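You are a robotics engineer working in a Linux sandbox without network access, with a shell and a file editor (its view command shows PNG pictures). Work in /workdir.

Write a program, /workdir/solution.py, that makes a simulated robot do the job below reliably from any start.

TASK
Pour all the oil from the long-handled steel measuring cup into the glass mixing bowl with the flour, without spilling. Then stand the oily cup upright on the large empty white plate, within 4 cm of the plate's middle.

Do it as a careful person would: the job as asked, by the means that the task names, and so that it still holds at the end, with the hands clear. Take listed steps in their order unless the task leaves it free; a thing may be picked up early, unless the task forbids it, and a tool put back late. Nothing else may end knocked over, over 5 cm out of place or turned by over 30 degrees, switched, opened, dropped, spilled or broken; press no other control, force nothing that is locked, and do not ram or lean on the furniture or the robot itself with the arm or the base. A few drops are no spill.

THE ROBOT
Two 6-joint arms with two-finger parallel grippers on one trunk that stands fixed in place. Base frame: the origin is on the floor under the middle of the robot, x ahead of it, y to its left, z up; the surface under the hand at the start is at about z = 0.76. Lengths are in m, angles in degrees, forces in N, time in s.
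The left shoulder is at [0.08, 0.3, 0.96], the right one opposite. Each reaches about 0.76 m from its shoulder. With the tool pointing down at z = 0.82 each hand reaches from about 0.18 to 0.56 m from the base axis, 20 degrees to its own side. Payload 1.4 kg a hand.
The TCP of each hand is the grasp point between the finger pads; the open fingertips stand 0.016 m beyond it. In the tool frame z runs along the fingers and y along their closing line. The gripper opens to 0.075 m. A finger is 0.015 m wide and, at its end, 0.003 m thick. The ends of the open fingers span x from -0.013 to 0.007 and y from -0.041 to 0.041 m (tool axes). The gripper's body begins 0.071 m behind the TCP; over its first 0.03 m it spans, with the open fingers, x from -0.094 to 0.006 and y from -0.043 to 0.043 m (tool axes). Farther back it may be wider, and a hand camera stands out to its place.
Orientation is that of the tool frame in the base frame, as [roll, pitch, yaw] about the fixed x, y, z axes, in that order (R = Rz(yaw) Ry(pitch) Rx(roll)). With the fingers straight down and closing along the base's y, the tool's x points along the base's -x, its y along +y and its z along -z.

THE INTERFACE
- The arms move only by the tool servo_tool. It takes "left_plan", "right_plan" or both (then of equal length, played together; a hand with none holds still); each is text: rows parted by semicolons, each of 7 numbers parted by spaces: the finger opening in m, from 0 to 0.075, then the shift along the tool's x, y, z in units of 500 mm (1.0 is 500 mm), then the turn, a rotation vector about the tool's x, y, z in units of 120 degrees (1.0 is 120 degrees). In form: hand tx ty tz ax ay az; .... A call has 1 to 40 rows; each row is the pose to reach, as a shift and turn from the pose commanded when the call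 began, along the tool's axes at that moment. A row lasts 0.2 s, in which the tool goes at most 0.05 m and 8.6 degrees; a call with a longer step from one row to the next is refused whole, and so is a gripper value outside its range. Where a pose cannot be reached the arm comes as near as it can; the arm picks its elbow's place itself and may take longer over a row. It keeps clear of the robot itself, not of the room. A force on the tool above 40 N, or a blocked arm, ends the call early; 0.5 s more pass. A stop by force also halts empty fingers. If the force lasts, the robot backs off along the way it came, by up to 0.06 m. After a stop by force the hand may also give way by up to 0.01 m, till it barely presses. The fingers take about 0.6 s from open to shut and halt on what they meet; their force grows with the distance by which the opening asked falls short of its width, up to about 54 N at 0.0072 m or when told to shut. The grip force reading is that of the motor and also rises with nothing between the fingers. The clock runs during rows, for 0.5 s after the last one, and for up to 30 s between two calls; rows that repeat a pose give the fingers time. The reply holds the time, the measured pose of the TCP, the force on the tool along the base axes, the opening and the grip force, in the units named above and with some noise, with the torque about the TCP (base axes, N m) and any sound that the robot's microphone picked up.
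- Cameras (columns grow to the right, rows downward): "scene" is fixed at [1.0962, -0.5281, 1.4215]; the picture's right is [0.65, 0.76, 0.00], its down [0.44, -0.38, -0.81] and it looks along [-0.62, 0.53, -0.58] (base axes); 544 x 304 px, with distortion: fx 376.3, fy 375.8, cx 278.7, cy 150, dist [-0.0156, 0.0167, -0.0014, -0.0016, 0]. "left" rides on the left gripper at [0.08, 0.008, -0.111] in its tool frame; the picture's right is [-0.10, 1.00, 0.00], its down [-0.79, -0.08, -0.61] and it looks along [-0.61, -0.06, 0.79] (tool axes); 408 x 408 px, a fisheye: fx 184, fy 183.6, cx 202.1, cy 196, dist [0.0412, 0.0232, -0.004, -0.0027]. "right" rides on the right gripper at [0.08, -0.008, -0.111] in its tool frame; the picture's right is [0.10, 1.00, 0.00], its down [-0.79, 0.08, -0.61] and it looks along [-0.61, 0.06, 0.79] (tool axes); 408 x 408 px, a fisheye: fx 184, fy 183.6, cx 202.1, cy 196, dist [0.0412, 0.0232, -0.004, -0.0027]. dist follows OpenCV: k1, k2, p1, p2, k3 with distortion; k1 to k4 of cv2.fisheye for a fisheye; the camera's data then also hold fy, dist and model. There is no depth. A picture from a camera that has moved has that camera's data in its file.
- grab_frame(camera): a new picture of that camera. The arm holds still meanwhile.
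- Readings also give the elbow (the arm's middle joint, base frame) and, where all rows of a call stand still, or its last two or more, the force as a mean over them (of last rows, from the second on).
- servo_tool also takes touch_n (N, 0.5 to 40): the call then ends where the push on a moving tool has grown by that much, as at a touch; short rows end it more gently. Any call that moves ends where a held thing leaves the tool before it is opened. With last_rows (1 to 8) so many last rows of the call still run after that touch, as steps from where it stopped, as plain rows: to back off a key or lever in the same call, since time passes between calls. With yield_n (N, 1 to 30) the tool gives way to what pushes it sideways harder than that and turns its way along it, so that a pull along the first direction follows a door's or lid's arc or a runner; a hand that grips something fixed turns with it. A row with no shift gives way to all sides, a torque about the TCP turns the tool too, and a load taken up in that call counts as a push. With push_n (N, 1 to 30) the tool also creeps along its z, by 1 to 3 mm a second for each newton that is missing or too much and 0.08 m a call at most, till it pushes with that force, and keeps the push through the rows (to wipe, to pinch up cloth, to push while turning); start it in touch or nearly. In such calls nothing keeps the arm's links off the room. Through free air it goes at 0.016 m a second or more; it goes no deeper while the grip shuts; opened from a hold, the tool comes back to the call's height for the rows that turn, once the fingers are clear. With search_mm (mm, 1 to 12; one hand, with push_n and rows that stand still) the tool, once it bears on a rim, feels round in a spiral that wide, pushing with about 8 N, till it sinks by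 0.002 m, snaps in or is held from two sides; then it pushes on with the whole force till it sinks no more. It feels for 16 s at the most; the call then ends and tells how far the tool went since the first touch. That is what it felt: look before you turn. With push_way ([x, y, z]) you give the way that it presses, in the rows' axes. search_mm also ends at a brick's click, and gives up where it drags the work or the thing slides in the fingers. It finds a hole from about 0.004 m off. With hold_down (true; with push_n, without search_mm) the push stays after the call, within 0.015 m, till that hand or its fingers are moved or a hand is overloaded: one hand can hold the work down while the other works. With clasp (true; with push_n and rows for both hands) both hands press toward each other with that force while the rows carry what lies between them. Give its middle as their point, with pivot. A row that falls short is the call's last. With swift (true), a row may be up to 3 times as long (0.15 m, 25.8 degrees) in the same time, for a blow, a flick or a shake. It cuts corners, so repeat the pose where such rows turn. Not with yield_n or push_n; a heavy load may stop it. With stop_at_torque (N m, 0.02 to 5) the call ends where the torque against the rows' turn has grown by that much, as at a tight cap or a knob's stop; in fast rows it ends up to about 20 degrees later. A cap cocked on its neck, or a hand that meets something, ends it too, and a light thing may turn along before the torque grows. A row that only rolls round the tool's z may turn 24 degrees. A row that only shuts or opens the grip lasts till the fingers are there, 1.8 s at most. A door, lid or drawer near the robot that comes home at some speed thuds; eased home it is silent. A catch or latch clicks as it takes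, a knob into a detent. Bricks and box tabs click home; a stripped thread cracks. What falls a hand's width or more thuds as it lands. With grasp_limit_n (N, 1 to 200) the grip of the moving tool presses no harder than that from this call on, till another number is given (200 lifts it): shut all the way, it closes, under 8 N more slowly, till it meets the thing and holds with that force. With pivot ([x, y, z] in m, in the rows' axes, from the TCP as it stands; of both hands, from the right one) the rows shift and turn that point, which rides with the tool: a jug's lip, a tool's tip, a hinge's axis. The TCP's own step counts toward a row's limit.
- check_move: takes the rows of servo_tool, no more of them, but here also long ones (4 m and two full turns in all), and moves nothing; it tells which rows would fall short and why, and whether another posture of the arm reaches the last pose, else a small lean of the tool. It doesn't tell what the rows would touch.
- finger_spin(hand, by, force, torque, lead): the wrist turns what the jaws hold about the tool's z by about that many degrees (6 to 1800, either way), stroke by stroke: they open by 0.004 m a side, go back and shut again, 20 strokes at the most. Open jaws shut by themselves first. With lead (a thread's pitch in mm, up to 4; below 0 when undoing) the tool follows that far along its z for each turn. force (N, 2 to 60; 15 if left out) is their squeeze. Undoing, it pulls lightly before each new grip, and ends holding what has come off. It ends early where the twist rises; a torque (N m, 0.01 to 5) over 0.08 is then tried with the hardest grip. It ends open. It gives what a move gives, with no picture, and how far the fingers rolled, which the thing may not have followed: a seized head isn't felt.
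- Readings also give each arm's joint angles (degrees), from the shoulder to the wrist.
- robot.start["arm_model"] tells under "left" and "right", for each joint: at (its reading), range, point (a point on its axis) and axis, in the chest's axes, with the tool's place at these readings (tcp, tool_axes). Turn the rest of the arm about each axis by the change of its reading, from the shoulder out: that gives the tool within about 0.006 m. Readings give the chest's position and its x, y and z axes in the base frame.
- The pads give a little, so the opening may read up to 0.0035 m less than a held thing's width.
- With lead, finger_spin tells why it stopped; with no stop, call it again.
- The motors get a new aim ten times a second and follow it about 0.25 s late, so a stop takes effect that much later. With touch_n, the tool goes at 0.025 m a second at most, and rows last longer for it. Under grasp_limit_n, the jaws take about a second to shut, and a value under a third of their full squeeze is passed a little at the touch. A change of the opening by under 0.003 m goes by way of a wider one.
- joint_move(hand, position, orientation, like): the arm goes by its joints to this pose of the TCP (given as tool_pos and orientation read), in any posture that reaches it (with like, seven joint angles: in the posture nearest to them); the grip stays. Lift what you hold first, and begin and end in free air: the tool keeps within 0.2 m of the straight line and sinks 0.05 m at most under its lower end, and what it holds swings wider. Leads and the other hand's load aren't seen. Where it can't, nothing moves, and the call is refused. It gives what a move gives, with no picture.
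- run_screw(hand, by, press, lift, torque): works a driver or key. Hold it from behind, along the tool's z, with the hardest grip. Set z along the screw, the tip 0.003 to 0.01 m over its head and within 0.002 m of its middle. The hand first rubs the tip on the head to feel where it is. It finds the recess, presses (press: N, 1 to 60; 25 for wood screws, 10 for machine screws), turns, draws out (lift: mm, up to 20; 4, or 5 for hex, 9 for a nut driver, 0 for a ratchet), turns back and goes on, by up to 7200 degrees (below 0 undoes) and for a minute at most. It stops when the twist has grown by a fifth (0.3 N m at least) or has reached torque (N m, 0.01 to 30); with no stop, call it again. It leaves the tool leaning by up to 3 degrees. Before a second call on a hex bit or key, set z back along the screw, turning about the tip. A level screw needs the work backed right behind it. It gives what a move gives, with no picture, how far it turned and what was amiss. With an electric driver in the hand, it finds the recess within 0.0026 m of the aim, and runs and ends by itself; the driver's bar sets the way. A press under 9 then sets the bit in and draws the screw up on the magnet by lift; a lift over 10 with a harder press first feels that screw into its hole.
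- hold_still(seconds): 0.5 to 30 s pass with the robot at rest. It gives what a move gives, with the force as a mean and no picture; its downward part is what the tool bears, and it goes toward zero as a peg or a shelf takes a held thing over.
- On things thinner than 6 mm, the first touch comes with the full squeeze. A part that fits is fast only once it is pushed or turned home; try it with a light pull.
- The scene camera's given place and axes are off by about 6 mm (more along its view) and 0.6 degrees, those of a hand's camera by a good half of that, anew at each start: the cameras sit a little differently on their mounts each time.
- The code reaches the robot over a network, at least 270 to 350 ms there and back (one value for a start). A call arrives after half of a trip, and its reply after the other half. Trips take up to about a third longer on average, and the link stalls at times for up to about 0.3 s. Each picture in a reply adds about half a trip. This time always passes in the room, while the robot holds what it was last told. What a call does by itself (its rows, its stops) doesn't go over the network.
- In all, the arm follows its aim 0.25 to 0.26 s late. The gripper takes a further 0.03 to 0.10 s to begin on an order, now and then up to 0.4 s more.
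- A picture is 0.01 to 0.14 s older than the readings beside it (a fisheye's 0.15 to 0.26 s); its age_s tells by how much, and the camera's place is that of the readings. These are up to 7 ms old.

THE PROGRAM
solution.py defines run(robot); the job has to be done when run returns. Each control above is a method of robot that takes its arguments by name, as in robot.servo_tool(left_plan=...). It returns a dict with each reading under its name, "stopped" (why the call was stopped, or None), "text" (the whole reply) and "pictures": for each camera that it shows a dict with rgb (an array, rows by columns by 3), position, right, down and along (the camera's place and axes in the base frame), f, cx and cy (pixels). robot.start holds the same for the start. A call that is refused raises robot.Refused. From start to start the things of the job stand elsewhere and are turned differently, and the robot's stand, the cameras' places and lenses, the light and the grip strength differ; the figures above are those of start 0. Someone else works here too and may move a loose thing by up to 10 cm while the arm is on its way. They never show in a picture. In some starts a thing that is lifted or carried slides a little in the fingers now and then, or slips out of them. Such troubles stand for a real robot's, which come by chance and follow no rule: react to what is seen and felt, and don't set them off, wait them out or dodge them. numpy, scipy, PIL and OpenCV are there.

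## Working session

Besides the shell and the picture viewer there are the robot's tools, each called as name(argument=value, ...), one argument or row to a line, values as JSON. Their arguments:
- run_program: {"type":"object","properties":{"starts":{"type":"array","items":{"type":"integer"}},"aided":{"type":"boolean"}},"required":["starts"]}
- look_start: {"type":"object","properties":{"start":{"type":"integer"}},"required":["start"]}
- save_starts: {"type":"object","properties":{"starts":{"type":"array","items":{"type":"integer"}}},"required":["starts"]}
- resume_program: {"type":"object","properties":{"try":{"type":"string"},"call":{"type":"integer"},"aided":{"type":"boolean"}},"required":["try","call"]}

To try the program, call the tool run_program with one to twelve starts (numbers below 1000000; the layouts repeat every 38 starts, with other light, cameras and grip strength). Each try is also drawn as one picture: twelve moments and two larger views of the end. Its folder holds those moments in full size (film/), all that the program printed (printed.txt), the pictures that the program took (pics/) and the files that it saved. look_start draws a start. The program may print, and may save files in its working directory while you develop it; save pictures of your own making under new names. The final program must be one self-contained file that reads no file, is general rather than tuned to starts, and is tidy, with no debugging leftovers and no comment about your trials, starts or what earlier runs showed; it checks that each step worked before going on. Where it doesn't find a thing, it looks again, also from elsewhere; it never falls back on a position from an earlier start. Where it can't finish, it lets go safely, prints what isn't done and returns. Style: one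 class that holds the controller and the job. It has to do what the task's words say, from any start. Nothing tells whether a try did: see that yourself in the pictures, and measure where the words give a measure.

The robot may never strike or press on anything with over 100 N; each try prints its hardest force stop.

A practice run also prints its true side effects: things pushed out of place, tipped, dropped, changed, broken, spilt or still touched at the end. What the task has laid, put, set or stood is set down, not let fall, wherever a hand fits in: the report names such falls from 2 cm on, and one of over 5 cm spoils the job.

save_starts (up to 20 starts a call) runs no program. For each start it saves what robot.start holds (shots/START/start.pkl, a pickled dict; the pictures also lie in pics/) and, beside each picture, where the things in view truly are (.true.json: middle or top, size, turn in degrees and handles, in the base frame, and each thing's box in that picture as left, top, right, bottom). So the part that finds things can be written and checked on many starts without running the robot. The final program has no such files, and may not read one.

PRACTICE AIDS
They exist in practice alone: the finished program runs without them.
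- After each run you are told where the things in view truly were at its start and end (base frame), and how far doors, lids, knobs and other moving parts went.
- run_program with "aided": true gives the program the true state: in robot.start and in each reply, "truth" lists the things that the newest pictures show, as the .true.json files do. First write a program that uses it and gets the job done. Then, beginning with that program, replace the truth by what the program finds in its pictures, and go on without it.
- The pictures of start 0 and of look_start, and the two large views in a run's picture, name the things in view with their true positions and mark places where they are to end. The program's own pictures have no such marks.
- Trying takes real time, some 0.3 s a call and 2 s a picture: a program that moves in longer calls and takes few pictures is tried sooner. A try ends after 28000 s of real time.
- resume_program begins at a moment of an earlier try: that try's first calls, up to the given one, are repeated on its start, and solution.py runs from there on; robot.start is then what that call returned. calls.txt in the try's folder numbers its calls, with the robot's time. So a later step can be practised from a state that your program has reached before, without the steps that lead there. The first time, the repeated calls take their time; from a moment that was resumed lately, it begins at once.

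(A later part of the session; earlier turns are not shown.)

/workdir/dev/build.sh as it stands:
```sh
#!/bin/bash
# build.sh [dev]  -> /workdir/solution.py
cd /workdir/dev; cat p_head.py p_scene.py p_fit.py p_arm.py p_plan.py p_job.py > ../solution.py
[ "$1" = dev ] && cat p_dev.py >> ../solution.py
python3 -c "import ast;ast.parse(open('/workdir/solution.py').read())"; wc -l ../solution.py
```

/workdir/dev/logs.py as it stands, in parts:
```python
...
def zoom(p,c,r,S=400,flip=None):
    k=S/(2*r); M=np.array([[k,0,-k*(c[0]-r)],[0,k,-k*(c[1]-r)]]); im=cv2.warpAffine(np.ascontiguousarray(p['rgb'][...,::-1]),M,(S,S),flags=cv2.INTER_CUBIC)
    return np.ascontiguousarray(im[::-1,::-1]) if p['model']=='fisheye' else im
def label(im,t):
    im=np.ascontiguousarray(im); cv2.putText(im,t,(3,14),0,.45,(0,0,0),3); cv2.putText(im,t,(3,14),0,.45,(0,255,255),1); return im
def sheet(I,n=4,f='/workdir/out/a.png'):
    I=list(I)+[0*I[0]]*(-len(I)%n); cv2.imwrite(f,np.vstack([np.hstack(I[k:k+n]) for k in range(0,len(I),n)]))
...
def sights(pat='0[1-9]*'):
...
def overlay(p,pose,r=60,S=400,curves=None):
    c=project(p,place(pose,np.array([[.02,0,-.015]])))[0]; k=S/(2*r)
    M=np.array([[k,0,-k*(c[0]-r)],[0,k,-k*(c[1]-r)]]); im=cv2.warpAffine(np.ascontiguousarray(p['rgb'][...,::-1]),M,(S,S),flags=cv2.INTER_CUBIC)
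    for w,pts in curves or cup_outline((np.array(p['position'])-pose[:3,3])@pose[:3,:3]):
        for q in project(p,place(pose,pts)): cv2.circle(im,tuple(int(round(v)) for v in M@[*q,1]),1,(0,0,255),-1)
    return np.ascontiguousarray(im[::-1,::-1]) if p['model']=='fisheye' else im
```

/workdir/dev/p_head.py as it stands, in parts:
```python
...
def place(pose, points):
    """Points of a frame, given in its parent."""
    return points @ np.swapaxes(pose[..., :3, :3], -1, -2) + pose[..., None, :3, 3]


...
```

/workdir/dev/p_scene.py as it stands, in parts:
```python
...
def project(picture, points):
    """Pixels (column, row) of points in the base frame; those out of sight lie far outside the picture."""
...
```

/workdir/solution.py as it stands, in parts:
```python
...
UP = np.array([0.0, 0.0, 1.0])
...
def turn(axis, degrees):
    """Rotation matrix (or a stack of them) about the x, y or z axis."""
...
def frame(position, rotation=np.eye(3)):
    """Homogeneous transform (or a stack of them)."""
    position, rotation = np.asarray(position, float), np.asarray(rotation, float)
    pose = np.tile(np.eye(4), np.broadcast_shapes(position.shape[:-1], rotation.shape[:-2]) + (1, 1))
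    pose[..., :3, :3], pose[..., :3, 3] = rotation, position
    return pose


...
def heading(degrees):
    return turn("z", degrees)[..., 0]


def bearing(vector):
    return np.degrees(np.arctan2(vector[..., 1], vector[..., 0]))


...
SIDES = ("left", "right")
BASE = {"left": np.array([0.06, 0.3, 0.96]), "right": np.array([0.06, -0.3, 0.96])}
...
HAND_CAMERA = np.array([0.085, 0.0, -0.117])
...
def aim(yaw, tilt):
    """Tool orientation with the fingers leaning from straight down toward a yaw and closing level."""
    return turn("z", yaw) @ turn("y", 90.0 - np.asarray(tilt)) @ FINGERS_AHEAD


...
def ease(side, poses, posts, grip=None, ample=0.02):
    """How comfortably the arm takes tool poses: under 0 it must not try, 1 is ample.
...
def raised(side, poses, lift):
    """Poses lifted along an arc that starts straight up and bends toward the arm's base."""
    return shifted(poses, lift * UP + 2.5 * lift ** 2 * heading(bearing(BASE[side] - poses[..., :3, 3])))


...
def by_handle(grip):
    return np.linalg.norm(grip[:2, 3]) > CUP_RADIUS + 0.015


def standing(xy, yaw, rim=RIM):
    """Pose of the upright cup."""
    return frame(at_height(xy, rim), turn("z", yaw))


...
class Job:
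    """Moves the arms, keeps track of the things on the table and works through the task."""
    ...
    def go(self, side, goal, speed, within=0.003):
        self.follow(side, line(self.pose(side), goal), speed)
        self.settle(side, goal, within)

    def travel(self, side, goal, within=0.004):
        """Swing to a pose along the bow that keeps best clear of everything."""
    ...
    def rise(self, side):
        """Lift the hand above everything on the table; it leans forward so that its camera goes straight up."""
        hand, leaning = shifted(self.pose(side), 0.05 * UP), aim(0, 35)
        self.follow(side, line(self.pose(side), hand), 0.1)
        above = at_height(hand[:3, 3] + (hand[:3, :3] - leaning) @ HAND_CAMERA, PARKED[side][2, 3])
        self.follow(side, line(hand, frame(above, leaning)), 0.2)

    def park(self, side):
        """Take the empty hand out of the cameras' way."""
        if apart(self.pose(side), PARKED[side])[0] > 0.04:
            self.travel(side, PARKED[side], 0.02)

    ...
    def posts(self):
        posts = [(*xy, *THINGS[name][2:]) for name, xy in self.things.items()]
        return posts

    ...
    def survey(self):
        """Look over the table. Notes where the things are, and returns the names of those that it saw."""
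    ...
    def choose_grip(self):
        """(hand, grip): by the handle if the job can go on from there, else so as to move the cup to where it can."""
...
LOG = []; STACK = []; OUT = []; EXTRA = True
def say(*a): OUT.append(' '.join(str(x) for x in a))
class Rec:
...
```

View /workdir/out/a.png

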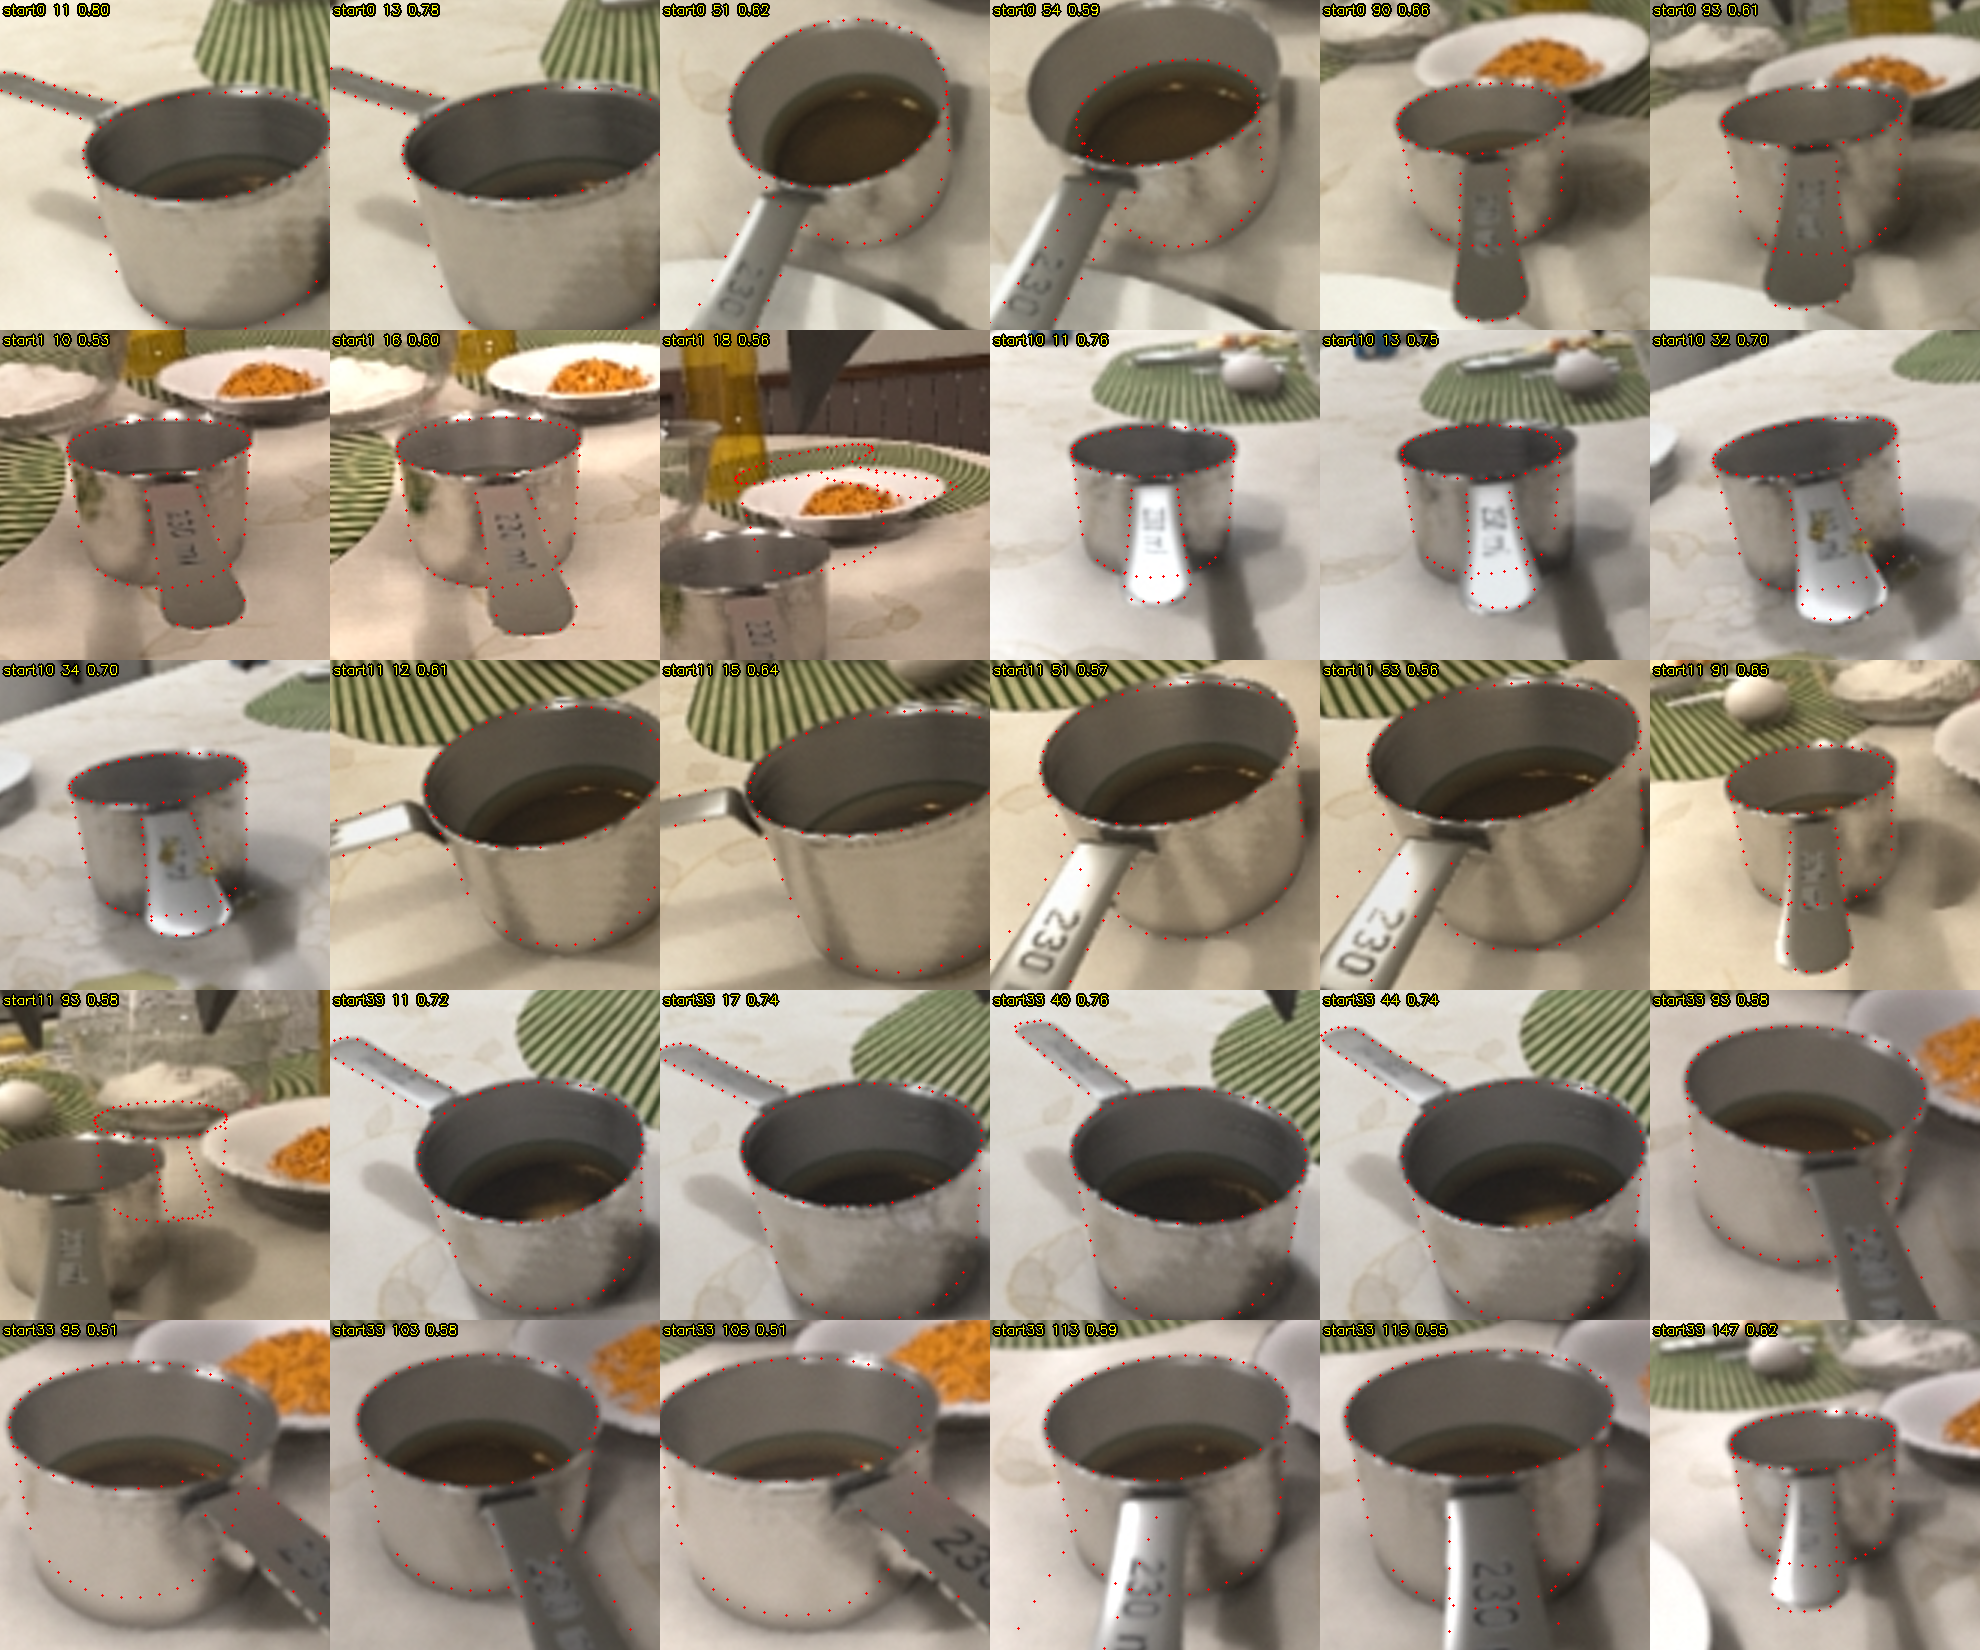

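View /workdir/out/b.png

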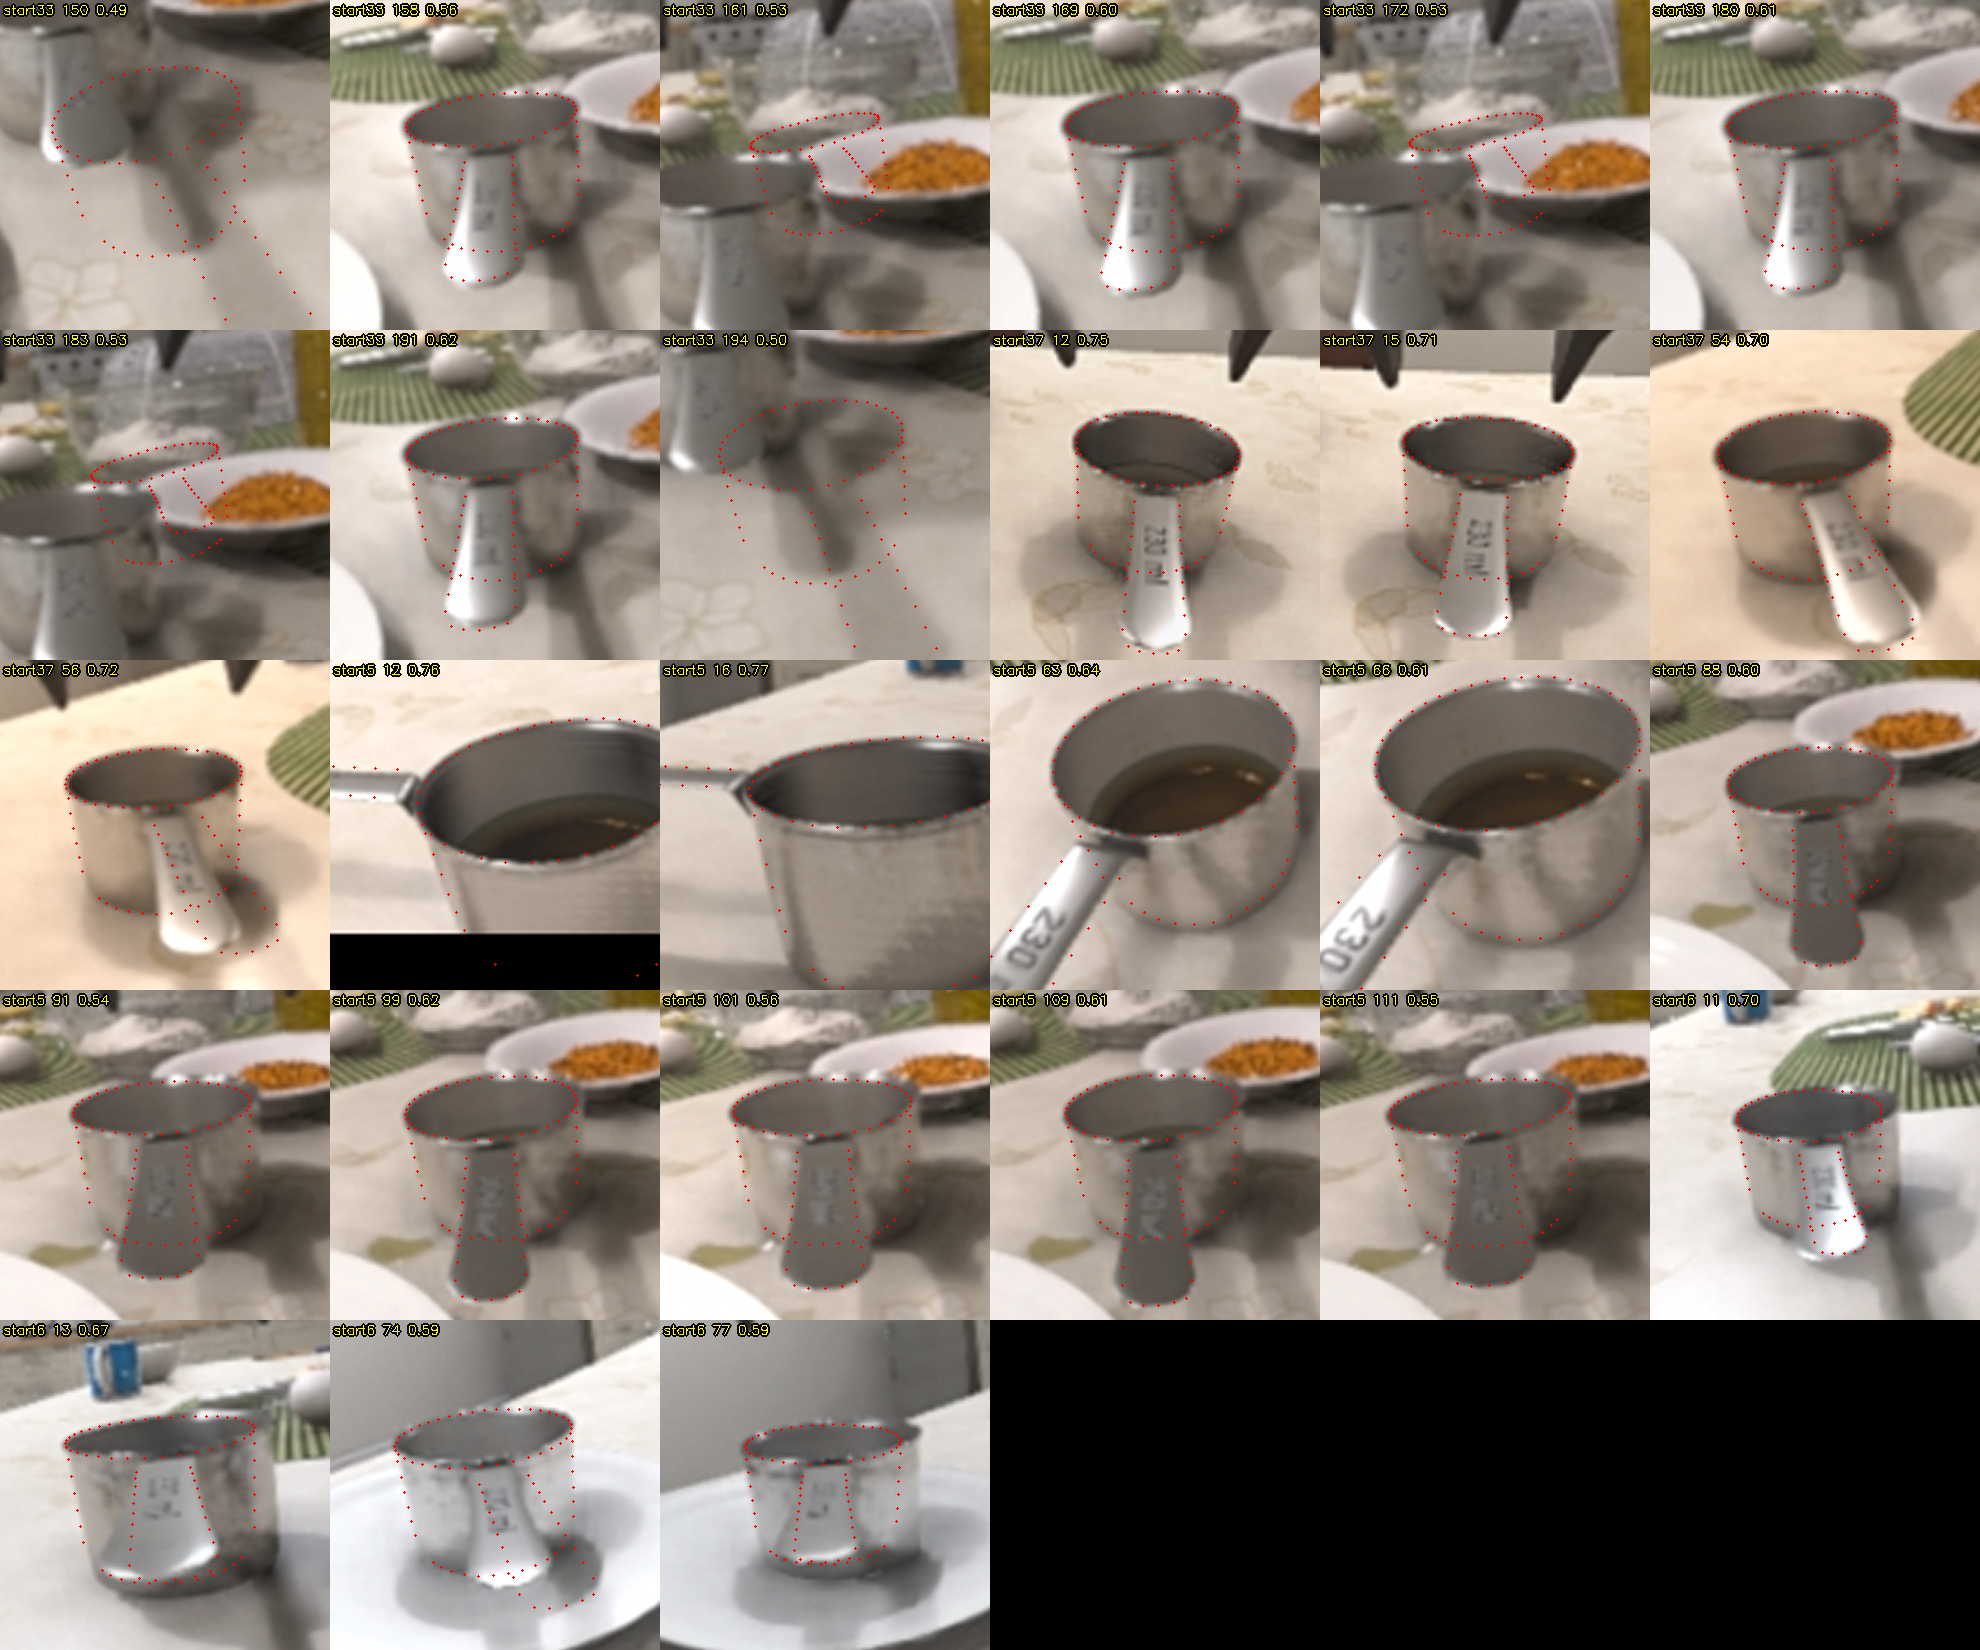

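```bash
cd /workdir/dev && cat > x_collect.py <<'EOF'

# ================= EXPERIMENT (aided): views of the standing cup
def run(robot):
    rec = Rec(robot); job = Job(rec); rec.job = job
    LOG.append(dict(n=0, call='start', out=robot.start))
    try:
        for side in SIDES: job.rise(side)
        for side in SIDES: job.park(side)
        job.survey()
        T = rec.truth; c = T['measuring cup']
        for k, n in (('plate', 'side plate'), ('bowl', 'glass mixing bowl'), ('dish', 'plate'), ('bottle', 'oil bottle')):
            if n in T: job.things[k] = np.array(T[n]['centre'][:2])
        job.cup = standing(np.array(c['centre']) - .0435 * heading(c['yaw']), c['yaw'])
        side, grip = job.choose_grip(); tool = job.cup @ grip
        print(side, by_handle(grip), end=' ')
        def shoot(tag):
            STACK.extend(['x', 'sight_cup', tag]); rec.grab_frame(camera=side); del STACK[-3:]
        rng = np.random.default_rng(int(abs(c['centre'][0] * 1e4 + robot.start['left_tool_pos'][0] * 1e4)))
        N = 3000; yaw = bearing(job.cup[:3, 3] - BASE[side]) + rng.uniform(-45, 45, N)
        R = turn('z', yaw + rng.uniform(-25, 25, N)) @ aim(0, rng.uniform(15, 62, N)) @ turn('z', rng.uniform(-25, 25, N))
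        el = np.radians(rng.uniform(30, 60, N)); d = rng.uniform(.17, .27, N)
        cam = job.cup[:3, 3] - (d * np.cos(el))[:, None] * heading(yaw) + (d * np.sin(el))[:, None] * UP
        P = frame(cam - R @ HAND_CAMERA, R)
        look = R @ np.array([-.61, 0, .79]); off = np.degrees(np.arccos(np.sum(look * (job.cup[:3, 3] - cam), 1) / d))
        ok = (ease(side, P, job.posts() + [(*job.cup[:2, 3], .13, .84)]) > .5) & (off < 42)
        for p in P[ok][:6]:
            job.travel(side, p, .015); shoot('random')
        first = True
        for lift in (.2, .15, .1, .065, .04):
            p = raised(side, tool, lift)
            if ease(side, p, job.posts()) < 0: print('skip', lift, end=' '); continue
            job.travel(side, p, .01) if first else job.go(side, p, .08, .006)
            first = False; shoot('lift%d' % (lift * 1000))
        job.go(side, raised(side, tool, .12), .08, .02)
    except Exception: say(traceback.format_exc()); print(traceback.format_exc()[-600:])
    finally:
        pickle.dump(LOG, open('log.pkl', 'wb')); open('trace.txt', 'w').write('\n'.join(OUT))
EOF
./build.sh dev && cat x_collect.py >> ../solution.py
```

```text
951 ../solution.py
```

run_program(
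  starts=[2,3,4,8,9,12,13,18,23,39,75,153],
  aided=true,
)

```text
start 2: the program ran to its end; ended at 63 s after 36 calls; force stops 0; side effects: none; picture: runs/011_start2/film.png
truly, at the start (base frame, m): measuring cup middle [0.605, 0.005, 0.786], turned 132.0 degrees; glass mixing bowl middle [0.596, -0.218, 0.805], turned 135.0 degrees; side plate middle [0.723, 0.255, 0.77], turned -83.0 degrees; oil bottle middle [0.431, -0.222, 0.868], turned 135.0 degrees; bottle cap middle [0.431, -0.222, 0.97], turned 135.0 degrees; striped place mat middle [0.556, -0.456, 0.761], turned 135.0 degrees; plate middle [0.476, -0.065, 0.776], turned 135.0 degrees; striped place mat middle [0.294, -0.17, 0.761], turned -137.0 degrees; egg middle [0.719, -0.16, 0.783], turned 139.0 degrees; food cover middle [0.599, -0.577, 0.84], turned 128.0 degrees; measuring spoon middle [0.778, -0.207, 0.771], turned -4.0 degrees; fried meat patty middle [0.681, -0.525, 0.773], turned -120.0 degrees; saucer middle [0.681, -0.524, 0.775], turned 135.0 degrees; striped place mat middle [0.826, -0.254, 0.761], turned 135.0 degrees; whisk middle [0.826, -0.252, 0.779], turned -146.0 degrees; striped place mat middle [0.338, -0.643, 0.761], turned 135.0 degrees
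truly, at the end (base frame, m): measuring cup middle [0.605, 0.005, 0.786], turned 132.0 degrees; glass mixing bowl middle [0.596, -0.218, 0.805], turned 135.0 degrees; side plate middle [0.723, 0.255, 0.77], turned -83.0 degrees; plate middle [0.476, -0.065, 0.776], turned 135.0 degrees; bottle cap middle [0.431, -0.222, 0.97], turned 135.0 degrees; oil bottle middle [0.431, -0.222, 0.868], turned 135.0 degrees; egg middle [0.719, -0.16, 0.783], turned 139.0 degrees; measuring spoon middle [0.778, -0.207, 0.771], turned -4.0 degrees; striped place mat middle [0.294, -0.17, 0.761], turned -137.0 degrees; striped place mat middle [0.338, -0.643, 0.761], turned 135.0 degrees; striped place mat middle [0.556, -0.456, 0.761], turned 135.0 degrees; food cover middle [0.599, -0.577, 0.84], turned 128.0 degrees; striped place mat middle [0.826, -0.254, 0.761], turned 135.0 degrees; whisk middle [0.826, -0.252, 0.779], turned -146.0 degrees
left True

start 3: the program ran to its end; ended at 64 s after 34 calls; force stops 0; side effects: none; picture: runs/011_start3/film.png
truly, at the start (base frame, m): measuring cup middle [0.559, 0.057, 0.786], turned 135.0 degrees; glass mixing bowl middle [0.596, -0.218, 0.805], turned 135.0 degrees; side plate middle [0.697, 0.187, 0.77], turned 51.0 degrees; oil bottle middle [0.431, -0.222, 0.868], turned 135.0 degrees; bottle cap middle [0.431, -0.222, 0.97], turned 135.0 degrees; striped place mat middle [0.556, -0.456, 0.761], turned 135.0 degrees; plate middle [0.476, -0.065, 0.776], turned 135.0 degrees; striped place mat middle [0.294, -0.17, 0.761], turned -137.0 degrees; egg middle [0.719, -0.16, 0.783], turned 139.0 degrees; measuring spoon middle [0.778, -0.207, 0.771], turned -4.0 degrees; food cover middle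 [0.599, -0.577, 0.84], turned 128.0 degrees; fried meat patty middle [0.681, -0.525, 0.773], turned -120.0 degrees; saucer middle [0.681, -0.524, 0.775], turned 135.0 degrees; striped place mat middle [0.826, -0.254, 0.761], turned 135.0 degrees; whisk middle [0.826, -0.252, 0.779], turned -146.0 degrees; striped place mat middle [0.338, -0.643, 0.761], turned 135.0 degrees
truly, at the end (base frame, m): measuring cup middle [0.559, 0.057, 0.786], turned 135.0 degrees; glass mixing bowl middle [0.596, -0.218, 0.805], turned 135.0 degrees; side plate middle [0.697, 0.187, 0.77], turned 51.0 degrees; plate middle [0.476, -0.065, 0.776], turned 135.0 degrees; bottle cap middle [0.431, -0.222, 0.97], turned 135.0 degrees; oil bottle middle [0.431, -0.222, 0.868], turned 135.0 degrees; egg middle [0.719, -0.16, 0.783], turned 139.0 degrees; striped place mat middle [0.294, -0.17, 0.761], turned -137.0 degrees; striped place mat middle [0.338, -0.643, 0.761], turned 135.0 degrees; striped place mat middle [0.556, -0.456, 0.761], turned 135.0 degrees; food cover middle [0.599, -0.577, 0.84], turned 128.0 degrees; measuring spoon middle [0.778, -0.207, 0.771], turned -4.0 degrees
left True

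start 4: the program ran to its end; ended at 63 s after 33 calls; force stops 0; side effects: none; picture: runs/011_start4/film.png
truly, at the start (base frame, m): measuring cup middle [0.606, 0.03, 0.786], turned 135.0 degrees; glass mixing bowl middle [0.596, -0.218, 0.805], turned 135.0 degrees; side plate middle [0.691, 0.244, 0.77], turned -11.0 degrees; oil bottle middle [0.431, -0.222, 0.868], turned 135.0 degrees; bottle cap middle [0.431, -0.222, 0.97], turned 135.0 degrees; striped place mat middle [0.556, -0.456, 0.761], turned 135.0 degrees; plate middle [0.476, -0.065, 0.776], turned 135.0 degrees; striped place mat middle [0.294, -0.17, 0.761], turned -137.0 degrees; egg middle [0.719, -0.16, 0.783], turned 139.0 degrees; measuring spoon middle [0.778, -0.207, 0.771], turned -4.0 degrees; food cover middle [0.599, -0.577, 0.84], turned 128.0 degrees; fried meat patty middle [0.681, -0.525, 0.773], turned -120.0 degrees; saucer middle [0.681, -0.524, 0.775], turned 135.0 degrees; striped place mat middle [0.826, -0.254, 0.761], turned 135.0 degrees; whisk middle [0.826, -0.252, 0.779], turned -146.0 degrees; striped place mat middle [0.338, -0.643, 0.761], turned 135.0 degrees
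truly, at the end (base frame, m): measuring cup middle [0.606, 0.03, 0.786], turned 135.0 degrees; glass mixing bowl middle [0.596, -0.218, 0.805], turned 135.0 degrees; side plate middle [0.691, 0.244, 0.77], turned -11.0 degrees; plate middle [0.476, -0.065, 0.776], turned 135.0 degrees; bottle cap middle [0.431, -0.222, 0.97], turned 135.0 degrees; oil bottle middle [0.431, -0.222, 0.868], turned 135.0 degrees; egg middle [0.719, -0.16, 0.783], turned 139.0 degrees; measuring spoon middle [0.778, -0.207, 0.771], turned -4.0 degrees; striped place mat middle [0.294, -0.17, 0.761], turned -137.0 degrees; striped place mat middle [0.338, -0.643, 0.761], turned 135.0 degrees; striped place mat middle [0.556, -0.456, 0.761], turned 135.0 degrees; food cover middle [0.599, -0.577, 0.84], turned 128.0 degrees
left True

start 8: the program ran to its end; ended at 67 s after 36 calls; force stops 0; side effects: none; picture: runs/011_start8/film.png
truly, at the start (base frame, m): measuring cup middle [0.642, 0.065, 0.786], turned 135.0 degrees; glass mixing bowl middle [0.631, -0.183, 0.805], turned 135.0 degrees; side plate middle [0.752, 0.257, 0.77], turned 32.0 degrees; oil bottle middle [0.466, -0.187, 0.868], turned 135.0 degrees; bottle cap middle [0.466, -0.187, 0.97], turned 135.0 degrees; striped place mat middle [0.33, -0.134, 0.761], turned -137.0 degrees; striped place mat middle [0.591, -0.421, 0.761], turned 135.0 degrees; plate middle [0.512, -0.029, 0.776], turned 135.0 degrees; striped place mat middle [0.374, -0.607, 0.761], turned 135.0 degrees; food cover middle [0.634, -0.542, 0.84], turned 128.0 degrees; saucer middle [0.717, -0.489, 0.775], turned 135.0 degrees; egg middle [0.754, -0.124, 0.783], turned 139.0 degrees; measuring spoon middle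 [0.814, -0.172, 0.771], turned -4.0 degrees
truly, at the end (base frame, m): measuring cup middle [0.642, 0.065, 0.786], turned 135.0 degrees; glass mixing bowl middle [0.631, -0.183, 0.805], turned 135.0 degrees; side plate middle [0.752, 0.257, 0.77], turned 32.0 degrees; plate middle [0.512, -0.029, 0.776], turned 135.0 degrees; bottle cap middle [0.466, -0.187, 0.97], turned 135.0 degrees; egg middle [0.754, -0.124, 0.783], turned 139.0 degrees; oil bottle middle [0.466, -0.187, 0.868], turned 135.0 degrees; striped place mat middle [0.374, -0.607, 0.761], turned 135.0 degrees; measuring spoon middle [0.814, -0.172, 0.771], turned -4.0 degrees; striped place mat middle [0.33, -0.134, 0.761], turned -137.0 degrees; striped place mat middle [0.591, -0.421, 0.761], turned 135.0 degrees; food cover middle [0.634, -0.542, 0.84], turned 128.0 degrees
left True

start 9: the program ran to its end; ended at 70 s after 36 calls; force stops 0; side effects: none; picture: runs/011_start9/film.png
truly, at the start (base frame, m): measuring cup middle [0.606, 0.03, 0.786], turned 135.0 degrees; glass mixing bowl middle [0.596, -0.218, 0.805], turned 135.0 degrees; side plate middle [0.67, 0.234, 0.77], turned 18.0 degrees; oil bottle middle [0.431, -0.222, 0.868], turned 135.0 degrees; bottle cap middle [0.431, -0.222, 0.97], turned 135.0 degrees; striped place mat middle [0.556, -0.456, 0.761], turned 135.0 degrees; plate middle [0.476, -0.065, 0.776], turned 135.0 degrees; striped place mat middle [0.294, -0.17, 0.761], turned -137.0 degrees; egg middle [0.719, -0.16, 0.783], turned 139.0 degrees; food cover middle [0.599, -0.577, 0.84], turned 128.0 degrees; measuring spoon middle [0.778, -0.207, 0.771], turned -4.0 degrees; fried meat patty middle [0.681, -0.525, 0.773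], turned -120.0 degrees; saucer middle [0.681, -0.524, 0.775], turned 135.0 degrees; striped place mat middle [0.826, -0.254, 0.761], turned 135.0 degrees; whisk middle [0.826, -0.252, 0.779], turned -146.0 degrees; striped place mat middle [0.338, -0.643, 0.761], turned 135.0 degrees
truly, at the end (base frame, m): measuring cup middle [0.606, 0.03, 0.786], turned 135.0 degrees; glass mixing bowl middle [0.596, -0.218, 0.805], turned 135.0 degrees; side plate middle [0.67, 0.234, 0.77], turned 18.0 degrees; plate middle [0.476, -0.065, 0.776], turned 135.0 degrees; bottle cap middle [0.431, -0.222, 0.97], turned 135.0 degrees; oil bottle middle [0.431, -0.222, 0.868], turned 135.0 degrees; egg middle [0.719, -0.16, 0.783], turned 139.0 degrees; measuring spoon middle [0.778, -0.207, 0.771], turned -4.0 degrees; striped place mat middle [0.294, -0.17, 0.761], turned -137.0 degrees; striped place mat middle [0.338, -0.643, 0.761], turned 135.0 degrees; striped place mat middle [0.556, -0.456, 0.761], turned 135.0 degrees; food cover middle [0.599, -0.577, 0.84], turned 128.0 degrees
left True

start 12: the program ran to its end; ended at 74 s after 34 calls; force stops 0; side effects: none; picture: runs/011_start12/film.png
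truly, at the start (base frame, m): measuring cup middle [0.632, 0.056, 0.786], turned 34.0 degrees; glass mixing bowl middle [0.596, -0.218, 0.805], turned 135.0 degrees; side plate middle [0.723, 0.261, 0.77], turned -46.0 degrees; oil bottle middle [0.431, -0.222, 0.868], turned 135.0 degrees; bottle cap middle [0.431, -0.222, 0.97], turned 135.0 degrees; striped place mat middle [0.556, -0.456, 0.761], turned 135.0 degrees; plate middle [0.476, -0.065, 0.776], turned 135.0 degrees; striped place mat middle [0.294, -0.17, 0.761], turned -137.0 degrees; egg middle [0.719, -0.16, 0.783], turned 139.0 degrees; food cover middle [0.599, -0.577, 0.84], turned 128.0 degrees; measuring spoon middle [0.778, -0.207, 0.771], turned -4.0 degrees; fried meat patty middle [0.681, -0.525, 0.773], turned -120.0 degrees; saucer middle [0.681, -0.524, 0.775], turned 135.0 degrees; striped place mat middle [0.826, -0.254, 0.761], turned 135.0 degrees; whisk middle [0.826, -0.252, 0.779], turned -146.0 degrees; striped place mat middle [0.338, -0.643, 0.761], turned 135.0 degrees
truly, at the end (base frame, m): measuring cup middle [0.632, 0.056, 0.786], turned 34.0 degrees; glass mixing bowl middle [0.596, -0.218, 0.805], turned 135.0 degrees; side plate middle [0.723, 0.261, 0.77], turned -46.0 degrees; plate middle [0.476, -0.065, 0.776], turned 135.0 degrees; bottle cap middle [0.431, -0.222, 0.97], turned 135.0 degrees; oil bottle middle [0.431, -0.222, 0.868], turned 135.0 degrees; egg middle [0.719, -0.16, 0.783], turned 139.0 degrees; striped place mat middle [0.294, -0.17, 0.761], turned -137.0 degrees; measuring spoon middle [0.778, -0.207, 0.771], turned -4.0 degrees; striped place mat middle [0.338, -0.643, 0.761], turned 135.0 degrees; striped place mat middle [0.556, -0.456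, 0.761], turned 135.0 degrees; food cover middle [0.599, -0.577, 0.84], turned 128.0 degrees; striped place mat middle [0.826, -0.254, 0.761], turned 135.0 degrees
left False

start 13: the program ran to its end; ended at 59 s after 32 calls; force stops 0; side effects: none; picture: runs/011_start13/film.png
truly, at the start (base frame, m): measuring cup middle [0.538, 0.093, 0.786], turned 121.0 degrees; glass mixing bowl middle [0.596, -0.218, 0.805], turned 135.0 degrees; side plate middle [0.679, 0.304, 0.77], turned -179.0 degrees; oil bottle middle [0.431, -0.222, 0.868], turned 135.0 degrees; bottle cap middle [0.431, -0.222, 0.97], turned 135.0 degrees; striped place mat middle [0.556, -0.456, 0.761], turned 135.0 degrees; plate middle [0.476, -0.065, 0.776], turned 135.0 degrees; striped place mat middle [0.294, -0.17, 0.761], turned -137.0 degrees; egg middle [0.719, -0.16, 0.783], turned 139.0 degrees; measuring spoon middle [0.778, -0.207, 0.771], turned -4.0 degrees; food cover middle [0.599, -0.577, 0.84], turned 128.0 degrees; fried meat patty middle [0.681, -0.525, 0.773], turned -120.0 degrees; saucer middle [0.681, -0.524, 0.775], turned 135.0 degrees; striped place mat middle [0.826, -0.254, 0.761], turned 135.0 degrees; whisk middle [0.826, -0.252, 0.779], turned -146.0 degrees; striped place mat middle [0.338, -0.643, 0.761], turned 135.0 degrees
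truly, at the end (base frame, m): measuring cup middle [0.538, 0.093, 0.786], turned 121.0 degrees; glass mixing bowl middle [0.596, -0.218, 0.805], turned 135.0 degrees; side plate middle [0.679, 0.304, 0.77], turned -179.0 degrees; plate middle [0.476, -0.065, 0.776], turned 135.0 degrees; bottle cap middle [0.431, -0.222, 0.97], turned 135.0 degrees; oil bottle middle [0.431, -0.222, 0.868], turned 135.0 degrees; striped place mat middle [0.338, -0.643, 0.761], turned 135.0 degrees; striped place mat middle [0.294, -0.17, 0.761], turned -137.0 degrees; egg middle [0.719, -0.16, 0.783], turned 139.0 degrees; striped place mat middle [0.556, -0.456, 0.761], turned 135.0 degrees; food cover middle [0.599, -0.577, 0.84], turned 128.0 degrees
left True

start 18: the program ran to its end; ended at 63 s after 33 calls; force stops 0; side effects: none; picture: runs/011_start18/film.png
truly, at the start (base frame, m): measuring cup middle [0.767, 0.139, 0.786], turned 44.0 degrees; glass mixing bowl middle [0.631, -0.183, 0.805], turned 135.0 degrees; side plate middle [0.614, 0.27, 0.77], turned -35.0 degrees; oil bottle middle [0.466, -0.187, 0.868], turned 135.0 degrees; bottle cap middle [0.466, -0.187, 0.97], turned 135.0 degrees; striped place mat middle [0.33, -0.134, 0.761], turned -137.0 degrees; striped place mat middle [0.591, -0.421, 0.761], turned 135.0 degrees; plate middle [0.512, -0.029, 0.776], turned 135.0 degrees; striped place mat middle [0.374, -0.607, 0.761], turned 135.0 degrees; food cover middle [0.634, -0.542, 0.84], turned 128.0 degrees; saucer middle [0.717, -0.489, 0.775], turned 135.0 degrees; egg middle [0.754, -0.124, 0.783], turned 139.0 degrees; measuring spoon middle [0.814, -0.172, 0.771], turned -4.0 degrees
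truly, at the end (base frame, m): measuring cup middle [0.767, 0.139, 0.786], turned 44.0 degrees; glass mixing bowl middle [0.631, -0.183, 0.805], turned 135.0 degrees; side plate middle [0.614, 0.27, 0.77], turned -35.0 degrees; plate middle [0.512, -0.029, 0.776], turned 135.0 degrees; egg middle [0.754, -0.124, 0.783], turned 139.0 degrees; bottle cap middle [0.466, -0.187, 0.97], turned 135.0 degrees; measuring spoon middle [0.814, -0.172, 0.771], turned -4.0 degrees; oil bottle middle [0.466, -0.187, 0.868], turned 135.0 degrees; striped place mat middle [0.374, -0.607, 0.761], turned 135.0 degrees; whisk middle [0.861, -0.217, 0.779], turned -146.0 degrees; striped place mat middle [0.861, -0.218, 0.761], turned 135.0 degrees; striped place mat middle [0.591, -0.421, 0.761], turned 135.0 degrees; food cover middle [0.634, -0.542, 0.84], turned 128.0 degrees; striped place mat middle [0.33, -0.134, 0.761], turned -137.0 degrees
left False

start 23: the program ran to its end; ended at 64 s after 33 calls; force stops 0; side effects: none; picture: runs/011_start23/film.png
truly, at the start (base frame, m): measuring cup middle [0.72, 0.082, 0.786], turned 44.0 degrees; glass mixing bowl middle [0.596, -0.218, 0.805], turned 135.0 degrees; side plate middle [0.635, 0.283, 0.77], turned 94.0 degrees; oil bottle middle [0.431, -0.222, 0.868], turned 135.0 degrees; bottle cap middle [0.431, -0.222, 0.97], turned 135.0 degrees; striped place mat middle [0.556, -0.456, 0.761], turned 135.0 degrees; plate middle [0.476, -0.065, 0.776], turned 135.0 degrees; striped place mat middle [0.294, -0.17, 0.761], turned -137.0 degrees; egg middle [0.719, -0.16, 0.783], turned 139.0 degrees; food cover middle [0.599, -0.577, 0.84], turned 128.0 degrees; measuring spoon middle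 [0.778, -0.207, 0.771], turned -4.0 degrees; fried meat patty middle [0.681, -0.525, 0.773], turned -120.0 degrees; saucer middle [0.681, -0.524, 0.775], turned 135.0 degrees; striped place mat middle [0.826, -0.254, 0.761], turned 135.0 degrees; whisk middle [0.826, -0.252, 0.779], turned -146.0 degrees; striped place mat middle [0.338, -0.643, 0.761], turned 135.0 degrees
truly, at the end (base frame, m): measuring cup middle [0.72, 0.082, 0.786], turned 44.0 degrees; glass mixing bowl middle [0.596, -0.218, 0.805], turned 135.0 degrees; side plate middle [0.635, 0.283, 0.77], turned 94.0 degrees; plate middle [0.476, -0.065, 0.776], turned 135.0 degrees; egg middle [0.719, -0.16, 0.783], turned 139.0 degrees; bottle cap middle [0.431, -0.222, 0.97], turned 135.0 degrees; measuring spoon middle [0.778, -0.207, 0.771], turned -4.0 degrees; oil bottle middle [0.431, -0.222, 0.868], turned 135.0 degrees; whisk middle [0.826, -0.252, 0.779], turned -146.0 degrees; striped place mat middle [0.826, -0.254, 0.761], turned 135.0 degrees; striped place mat middle [0.338, -0.643, 0.761], turned 135.0 degrees; striped place mat middle [0.556, -0.456, 0.761], turned 135.0 degrees; food cover middle [0.599, -0.577, 0.84], turned 128.0 degrees; striped place mat middle [0.294, -0.17, 0.761], turned -137.0 degrees
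left False

start 39: the program ran to its end; ended at 54 s after 31 calls; force stops 0; side effects: none; picture: runs/011_start39/film.png
truly, at the start (base frame, m): measuring cup middle [0.469, -0.012, 0.786], turned 179.0 degrees; glass mixing bowl middle [0.733, 0.075, 0.805], turned -90.0 degrees; side plate middle [0.4, -0.208, 0.77], turned -106.0 degrees; whisk middle [0.594, 0.262, 0.779], turned -11.0 degrees; mug middle [0.32, 0.482, 0.804], turned -90.0 degrees; striped place mat middle [0.595, 0.263, 0.761], turned -90.0 degrees; measuring spoon middle [0.596, 0.197, 0.771], turned 131.0 degrees; egg middle [0.605, 0.121, 0.783], turned -86.0 degrees; baking powder packet middle [0.668, 0.428, 0.771], turned -89.0 degrees; plate middle [0.709, -0.117, 0.776], turned -90.0 degrees; tub lid middle [0.737, 0.488, 0.816], turned -90.0 degrees; margarine tub middle [0.737, 0.488, 0.788], turned -90.0 degrees; cereal bowl middle [0.32, 0.7, 0.794], turned -90.0 degrees
truly, at the end (base frame, m): measuring cup middle [0.469, -0.012, 0.786], turned 179.0 degrees; glass mixing bowl middle [0.733, 0.075, 0.805], turned -90.0 degrees; side plate middle [0.4, -0.208, 0.77], turned -106.0 degrees; egg middle [0.605, 0.121, 0.783], turned -86.0 degrees; measuring spoon middle [0.596, 0.197, 0.771], turned 131.0 degrees; whisk middle [0.594, 0.262, 0.779], turned -11.0 degrees; striped place mat middle [0.595, 0.263, 0.761], turned -90.0 degrees; plate middle [0.709, -0.117, 0.776], turned -90.0 degrees
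left True

start 75: the program ran to its end; ended at 76 s after 38 calls; force stops 0; side effects: none; picture: runs/011_start75/film.png
truly, at the start (base frame, m): measuring cup middle [0.655, -0.045, 0.786], turned -145.0 degrees; glass mixing bowl middle [0.596, -0.289, 0.805], turned 135.0 degrees; side plate middle [0.647, 0.224, 0.77], turned -118.0 degrees; oil bottle middle [0.431, -0.293, 0.868], turned 135.0 degrees; bottle cap middle [0.431, -0.293, 0.97], turned 135.0 degrees; plate middle [0.476, -0.135, 0.776], turned 135.0 degrees; striped place mat middle [0.294, -0.24, 0.761], turned -137.0 degrees; egg middle [0.719, -0.23, 0.783], turned 139.0 degrees; striped place mat middle [0.556, -0.527, 0.761], turned 135.0 degrees; measuring spoon middle [0.778, -0.278, 0.771], turned -4.0 degrees; striped place mat middle [0.826, -0.325, 0.761], turned 135.0 degrees; fried meat patty middle [0.681, -0.596, 0.773], turned -120.0 degrees; saucer middle [0.681, -0.595, 0.775], turned 135.0 degrees; food cover middle [0.599, -0.648, 0.84], turned 128.0 degrees; whisk middle [0.826, -0.323, 0.779], turned -146.0 degrees
truly, at the end (base frame, m): measuring cup middle [0.655, -0.045, 0.786], turned -145.0 degrees; glass mixing bowl middle [0.596, -0.289, 0.805], turned 135.0 degrees; side plate middle [0.647, 0.224, 0.77], turned -118.0 degrees; plate middle [0.476, -0.135, 0.776], turned 135.0 degrees; egg middle [0.719, -0.23, 0.783], turned 139.0 degrees; oil bottle middle [0.431, -0.293, 0.868], turned 135.0 degrees; bottle cap middle [0.431, -0.293, 0.97], turned 135.0 degrees; measuring spoon middle [0.778, -0.278, 0.771], turned -4.0 degrees; striped place mat middle [0.826, -0.325, 0.761], turned 135.0 degrees; striped place mat middle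 [0.294, -0.24, 0.761], turned -137.0 degrees; whisk middle [0.826, -0.323, 0.779], turned -146.0 degrees
right True

start 153: the program ran to its end; ended at 55 s after 33 calls; force stops 0; side effects: none; picture: runs/011_start153/film.png
truly, at the start (base frame, m): measuring cup middle [0.469, -0.012, 0.786], turned 179.0 degrees; glass mixing bowl middle [0.733, 0.075, 0.805], turned -90.0 degrees; side plate middle [0.4, -0.208, 0.77], turned -106.0 degrees; whisk middle [0.594, 0.262, 0.779], turned -11.0 degrees; mug middle [0.32, 0.482, 0.804], turned -90.0 degrees; striped place mat middle [0.595, 0.263, 0.761], turned -90.0 degrees; measuring spoon middle [0.596, 0.197, 0.771], turned 131.0 degrees; egg middle [0.605, 0.121, 0.783], turned -86.0 degrees; baking powder packet middle [0.668, 0.428, 0.771], turned -89.0 degrees; plate middle [0.709, -0.117, 0.776], turned -90.0 degrees; tub lid middle [0.737, 0.488, 0.816], turned -90.0 degrees; margarine tub middle [0.737, 0.488, 0.788], turned -90.0 degrees; cereal bowl middle [0.32, 0.7, 0.794], turned -90.0 degrees
truly, at the end (base frame, m): measuring cup middle [0.469, -0.012, 0.786], turned 179.0 degrees; glass mixing bowl middle [0.733, 0.075, 0.805], turned -90.0 degrees; side plate middle [0.4, -0.208, 0.77], turned -106.0 degrees; egg middle [0.605, 0.121, 0.783], turned -86.0 degrees; measuring spoon middle [0.596, 0.197, 0.771], turned 131.0 degrees; whisk middle [0.594, 0.262, 0.779], turned -11.0 degrees; striped place mat middle [0.595, 0.263, 0.761], turned -90.0 degrees; plate middle [0.709, -0.117, 0.776], turned -90.0 degrees; oil bottle middle [0.852, -0.039, 0.868], turned -90.0 degrees
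left True
```

```bash
cd /workdir/dev
cat > t_view.py <<'EOF'
from logs import *
S=sights('011*'); print(len(S))
I=[label(overlay(s['p'],s['cup'],65,260,[]),f"{s['run'][9:]} {s['e']['stack'][-1]}") if 0 else label(zoom(s['p'],project(s['p'],place(s['cup'],np.array([[.035,0,-.015]])))[0],65,250),f"{s['run'][9:]} {s['e']['stack'][-1]}") for s in S if s['e']['stack'][-1]!='random']
sheet(I[:40],8); print(len(I))
EOF
python3 t_view.py
```

```text
132
60
```

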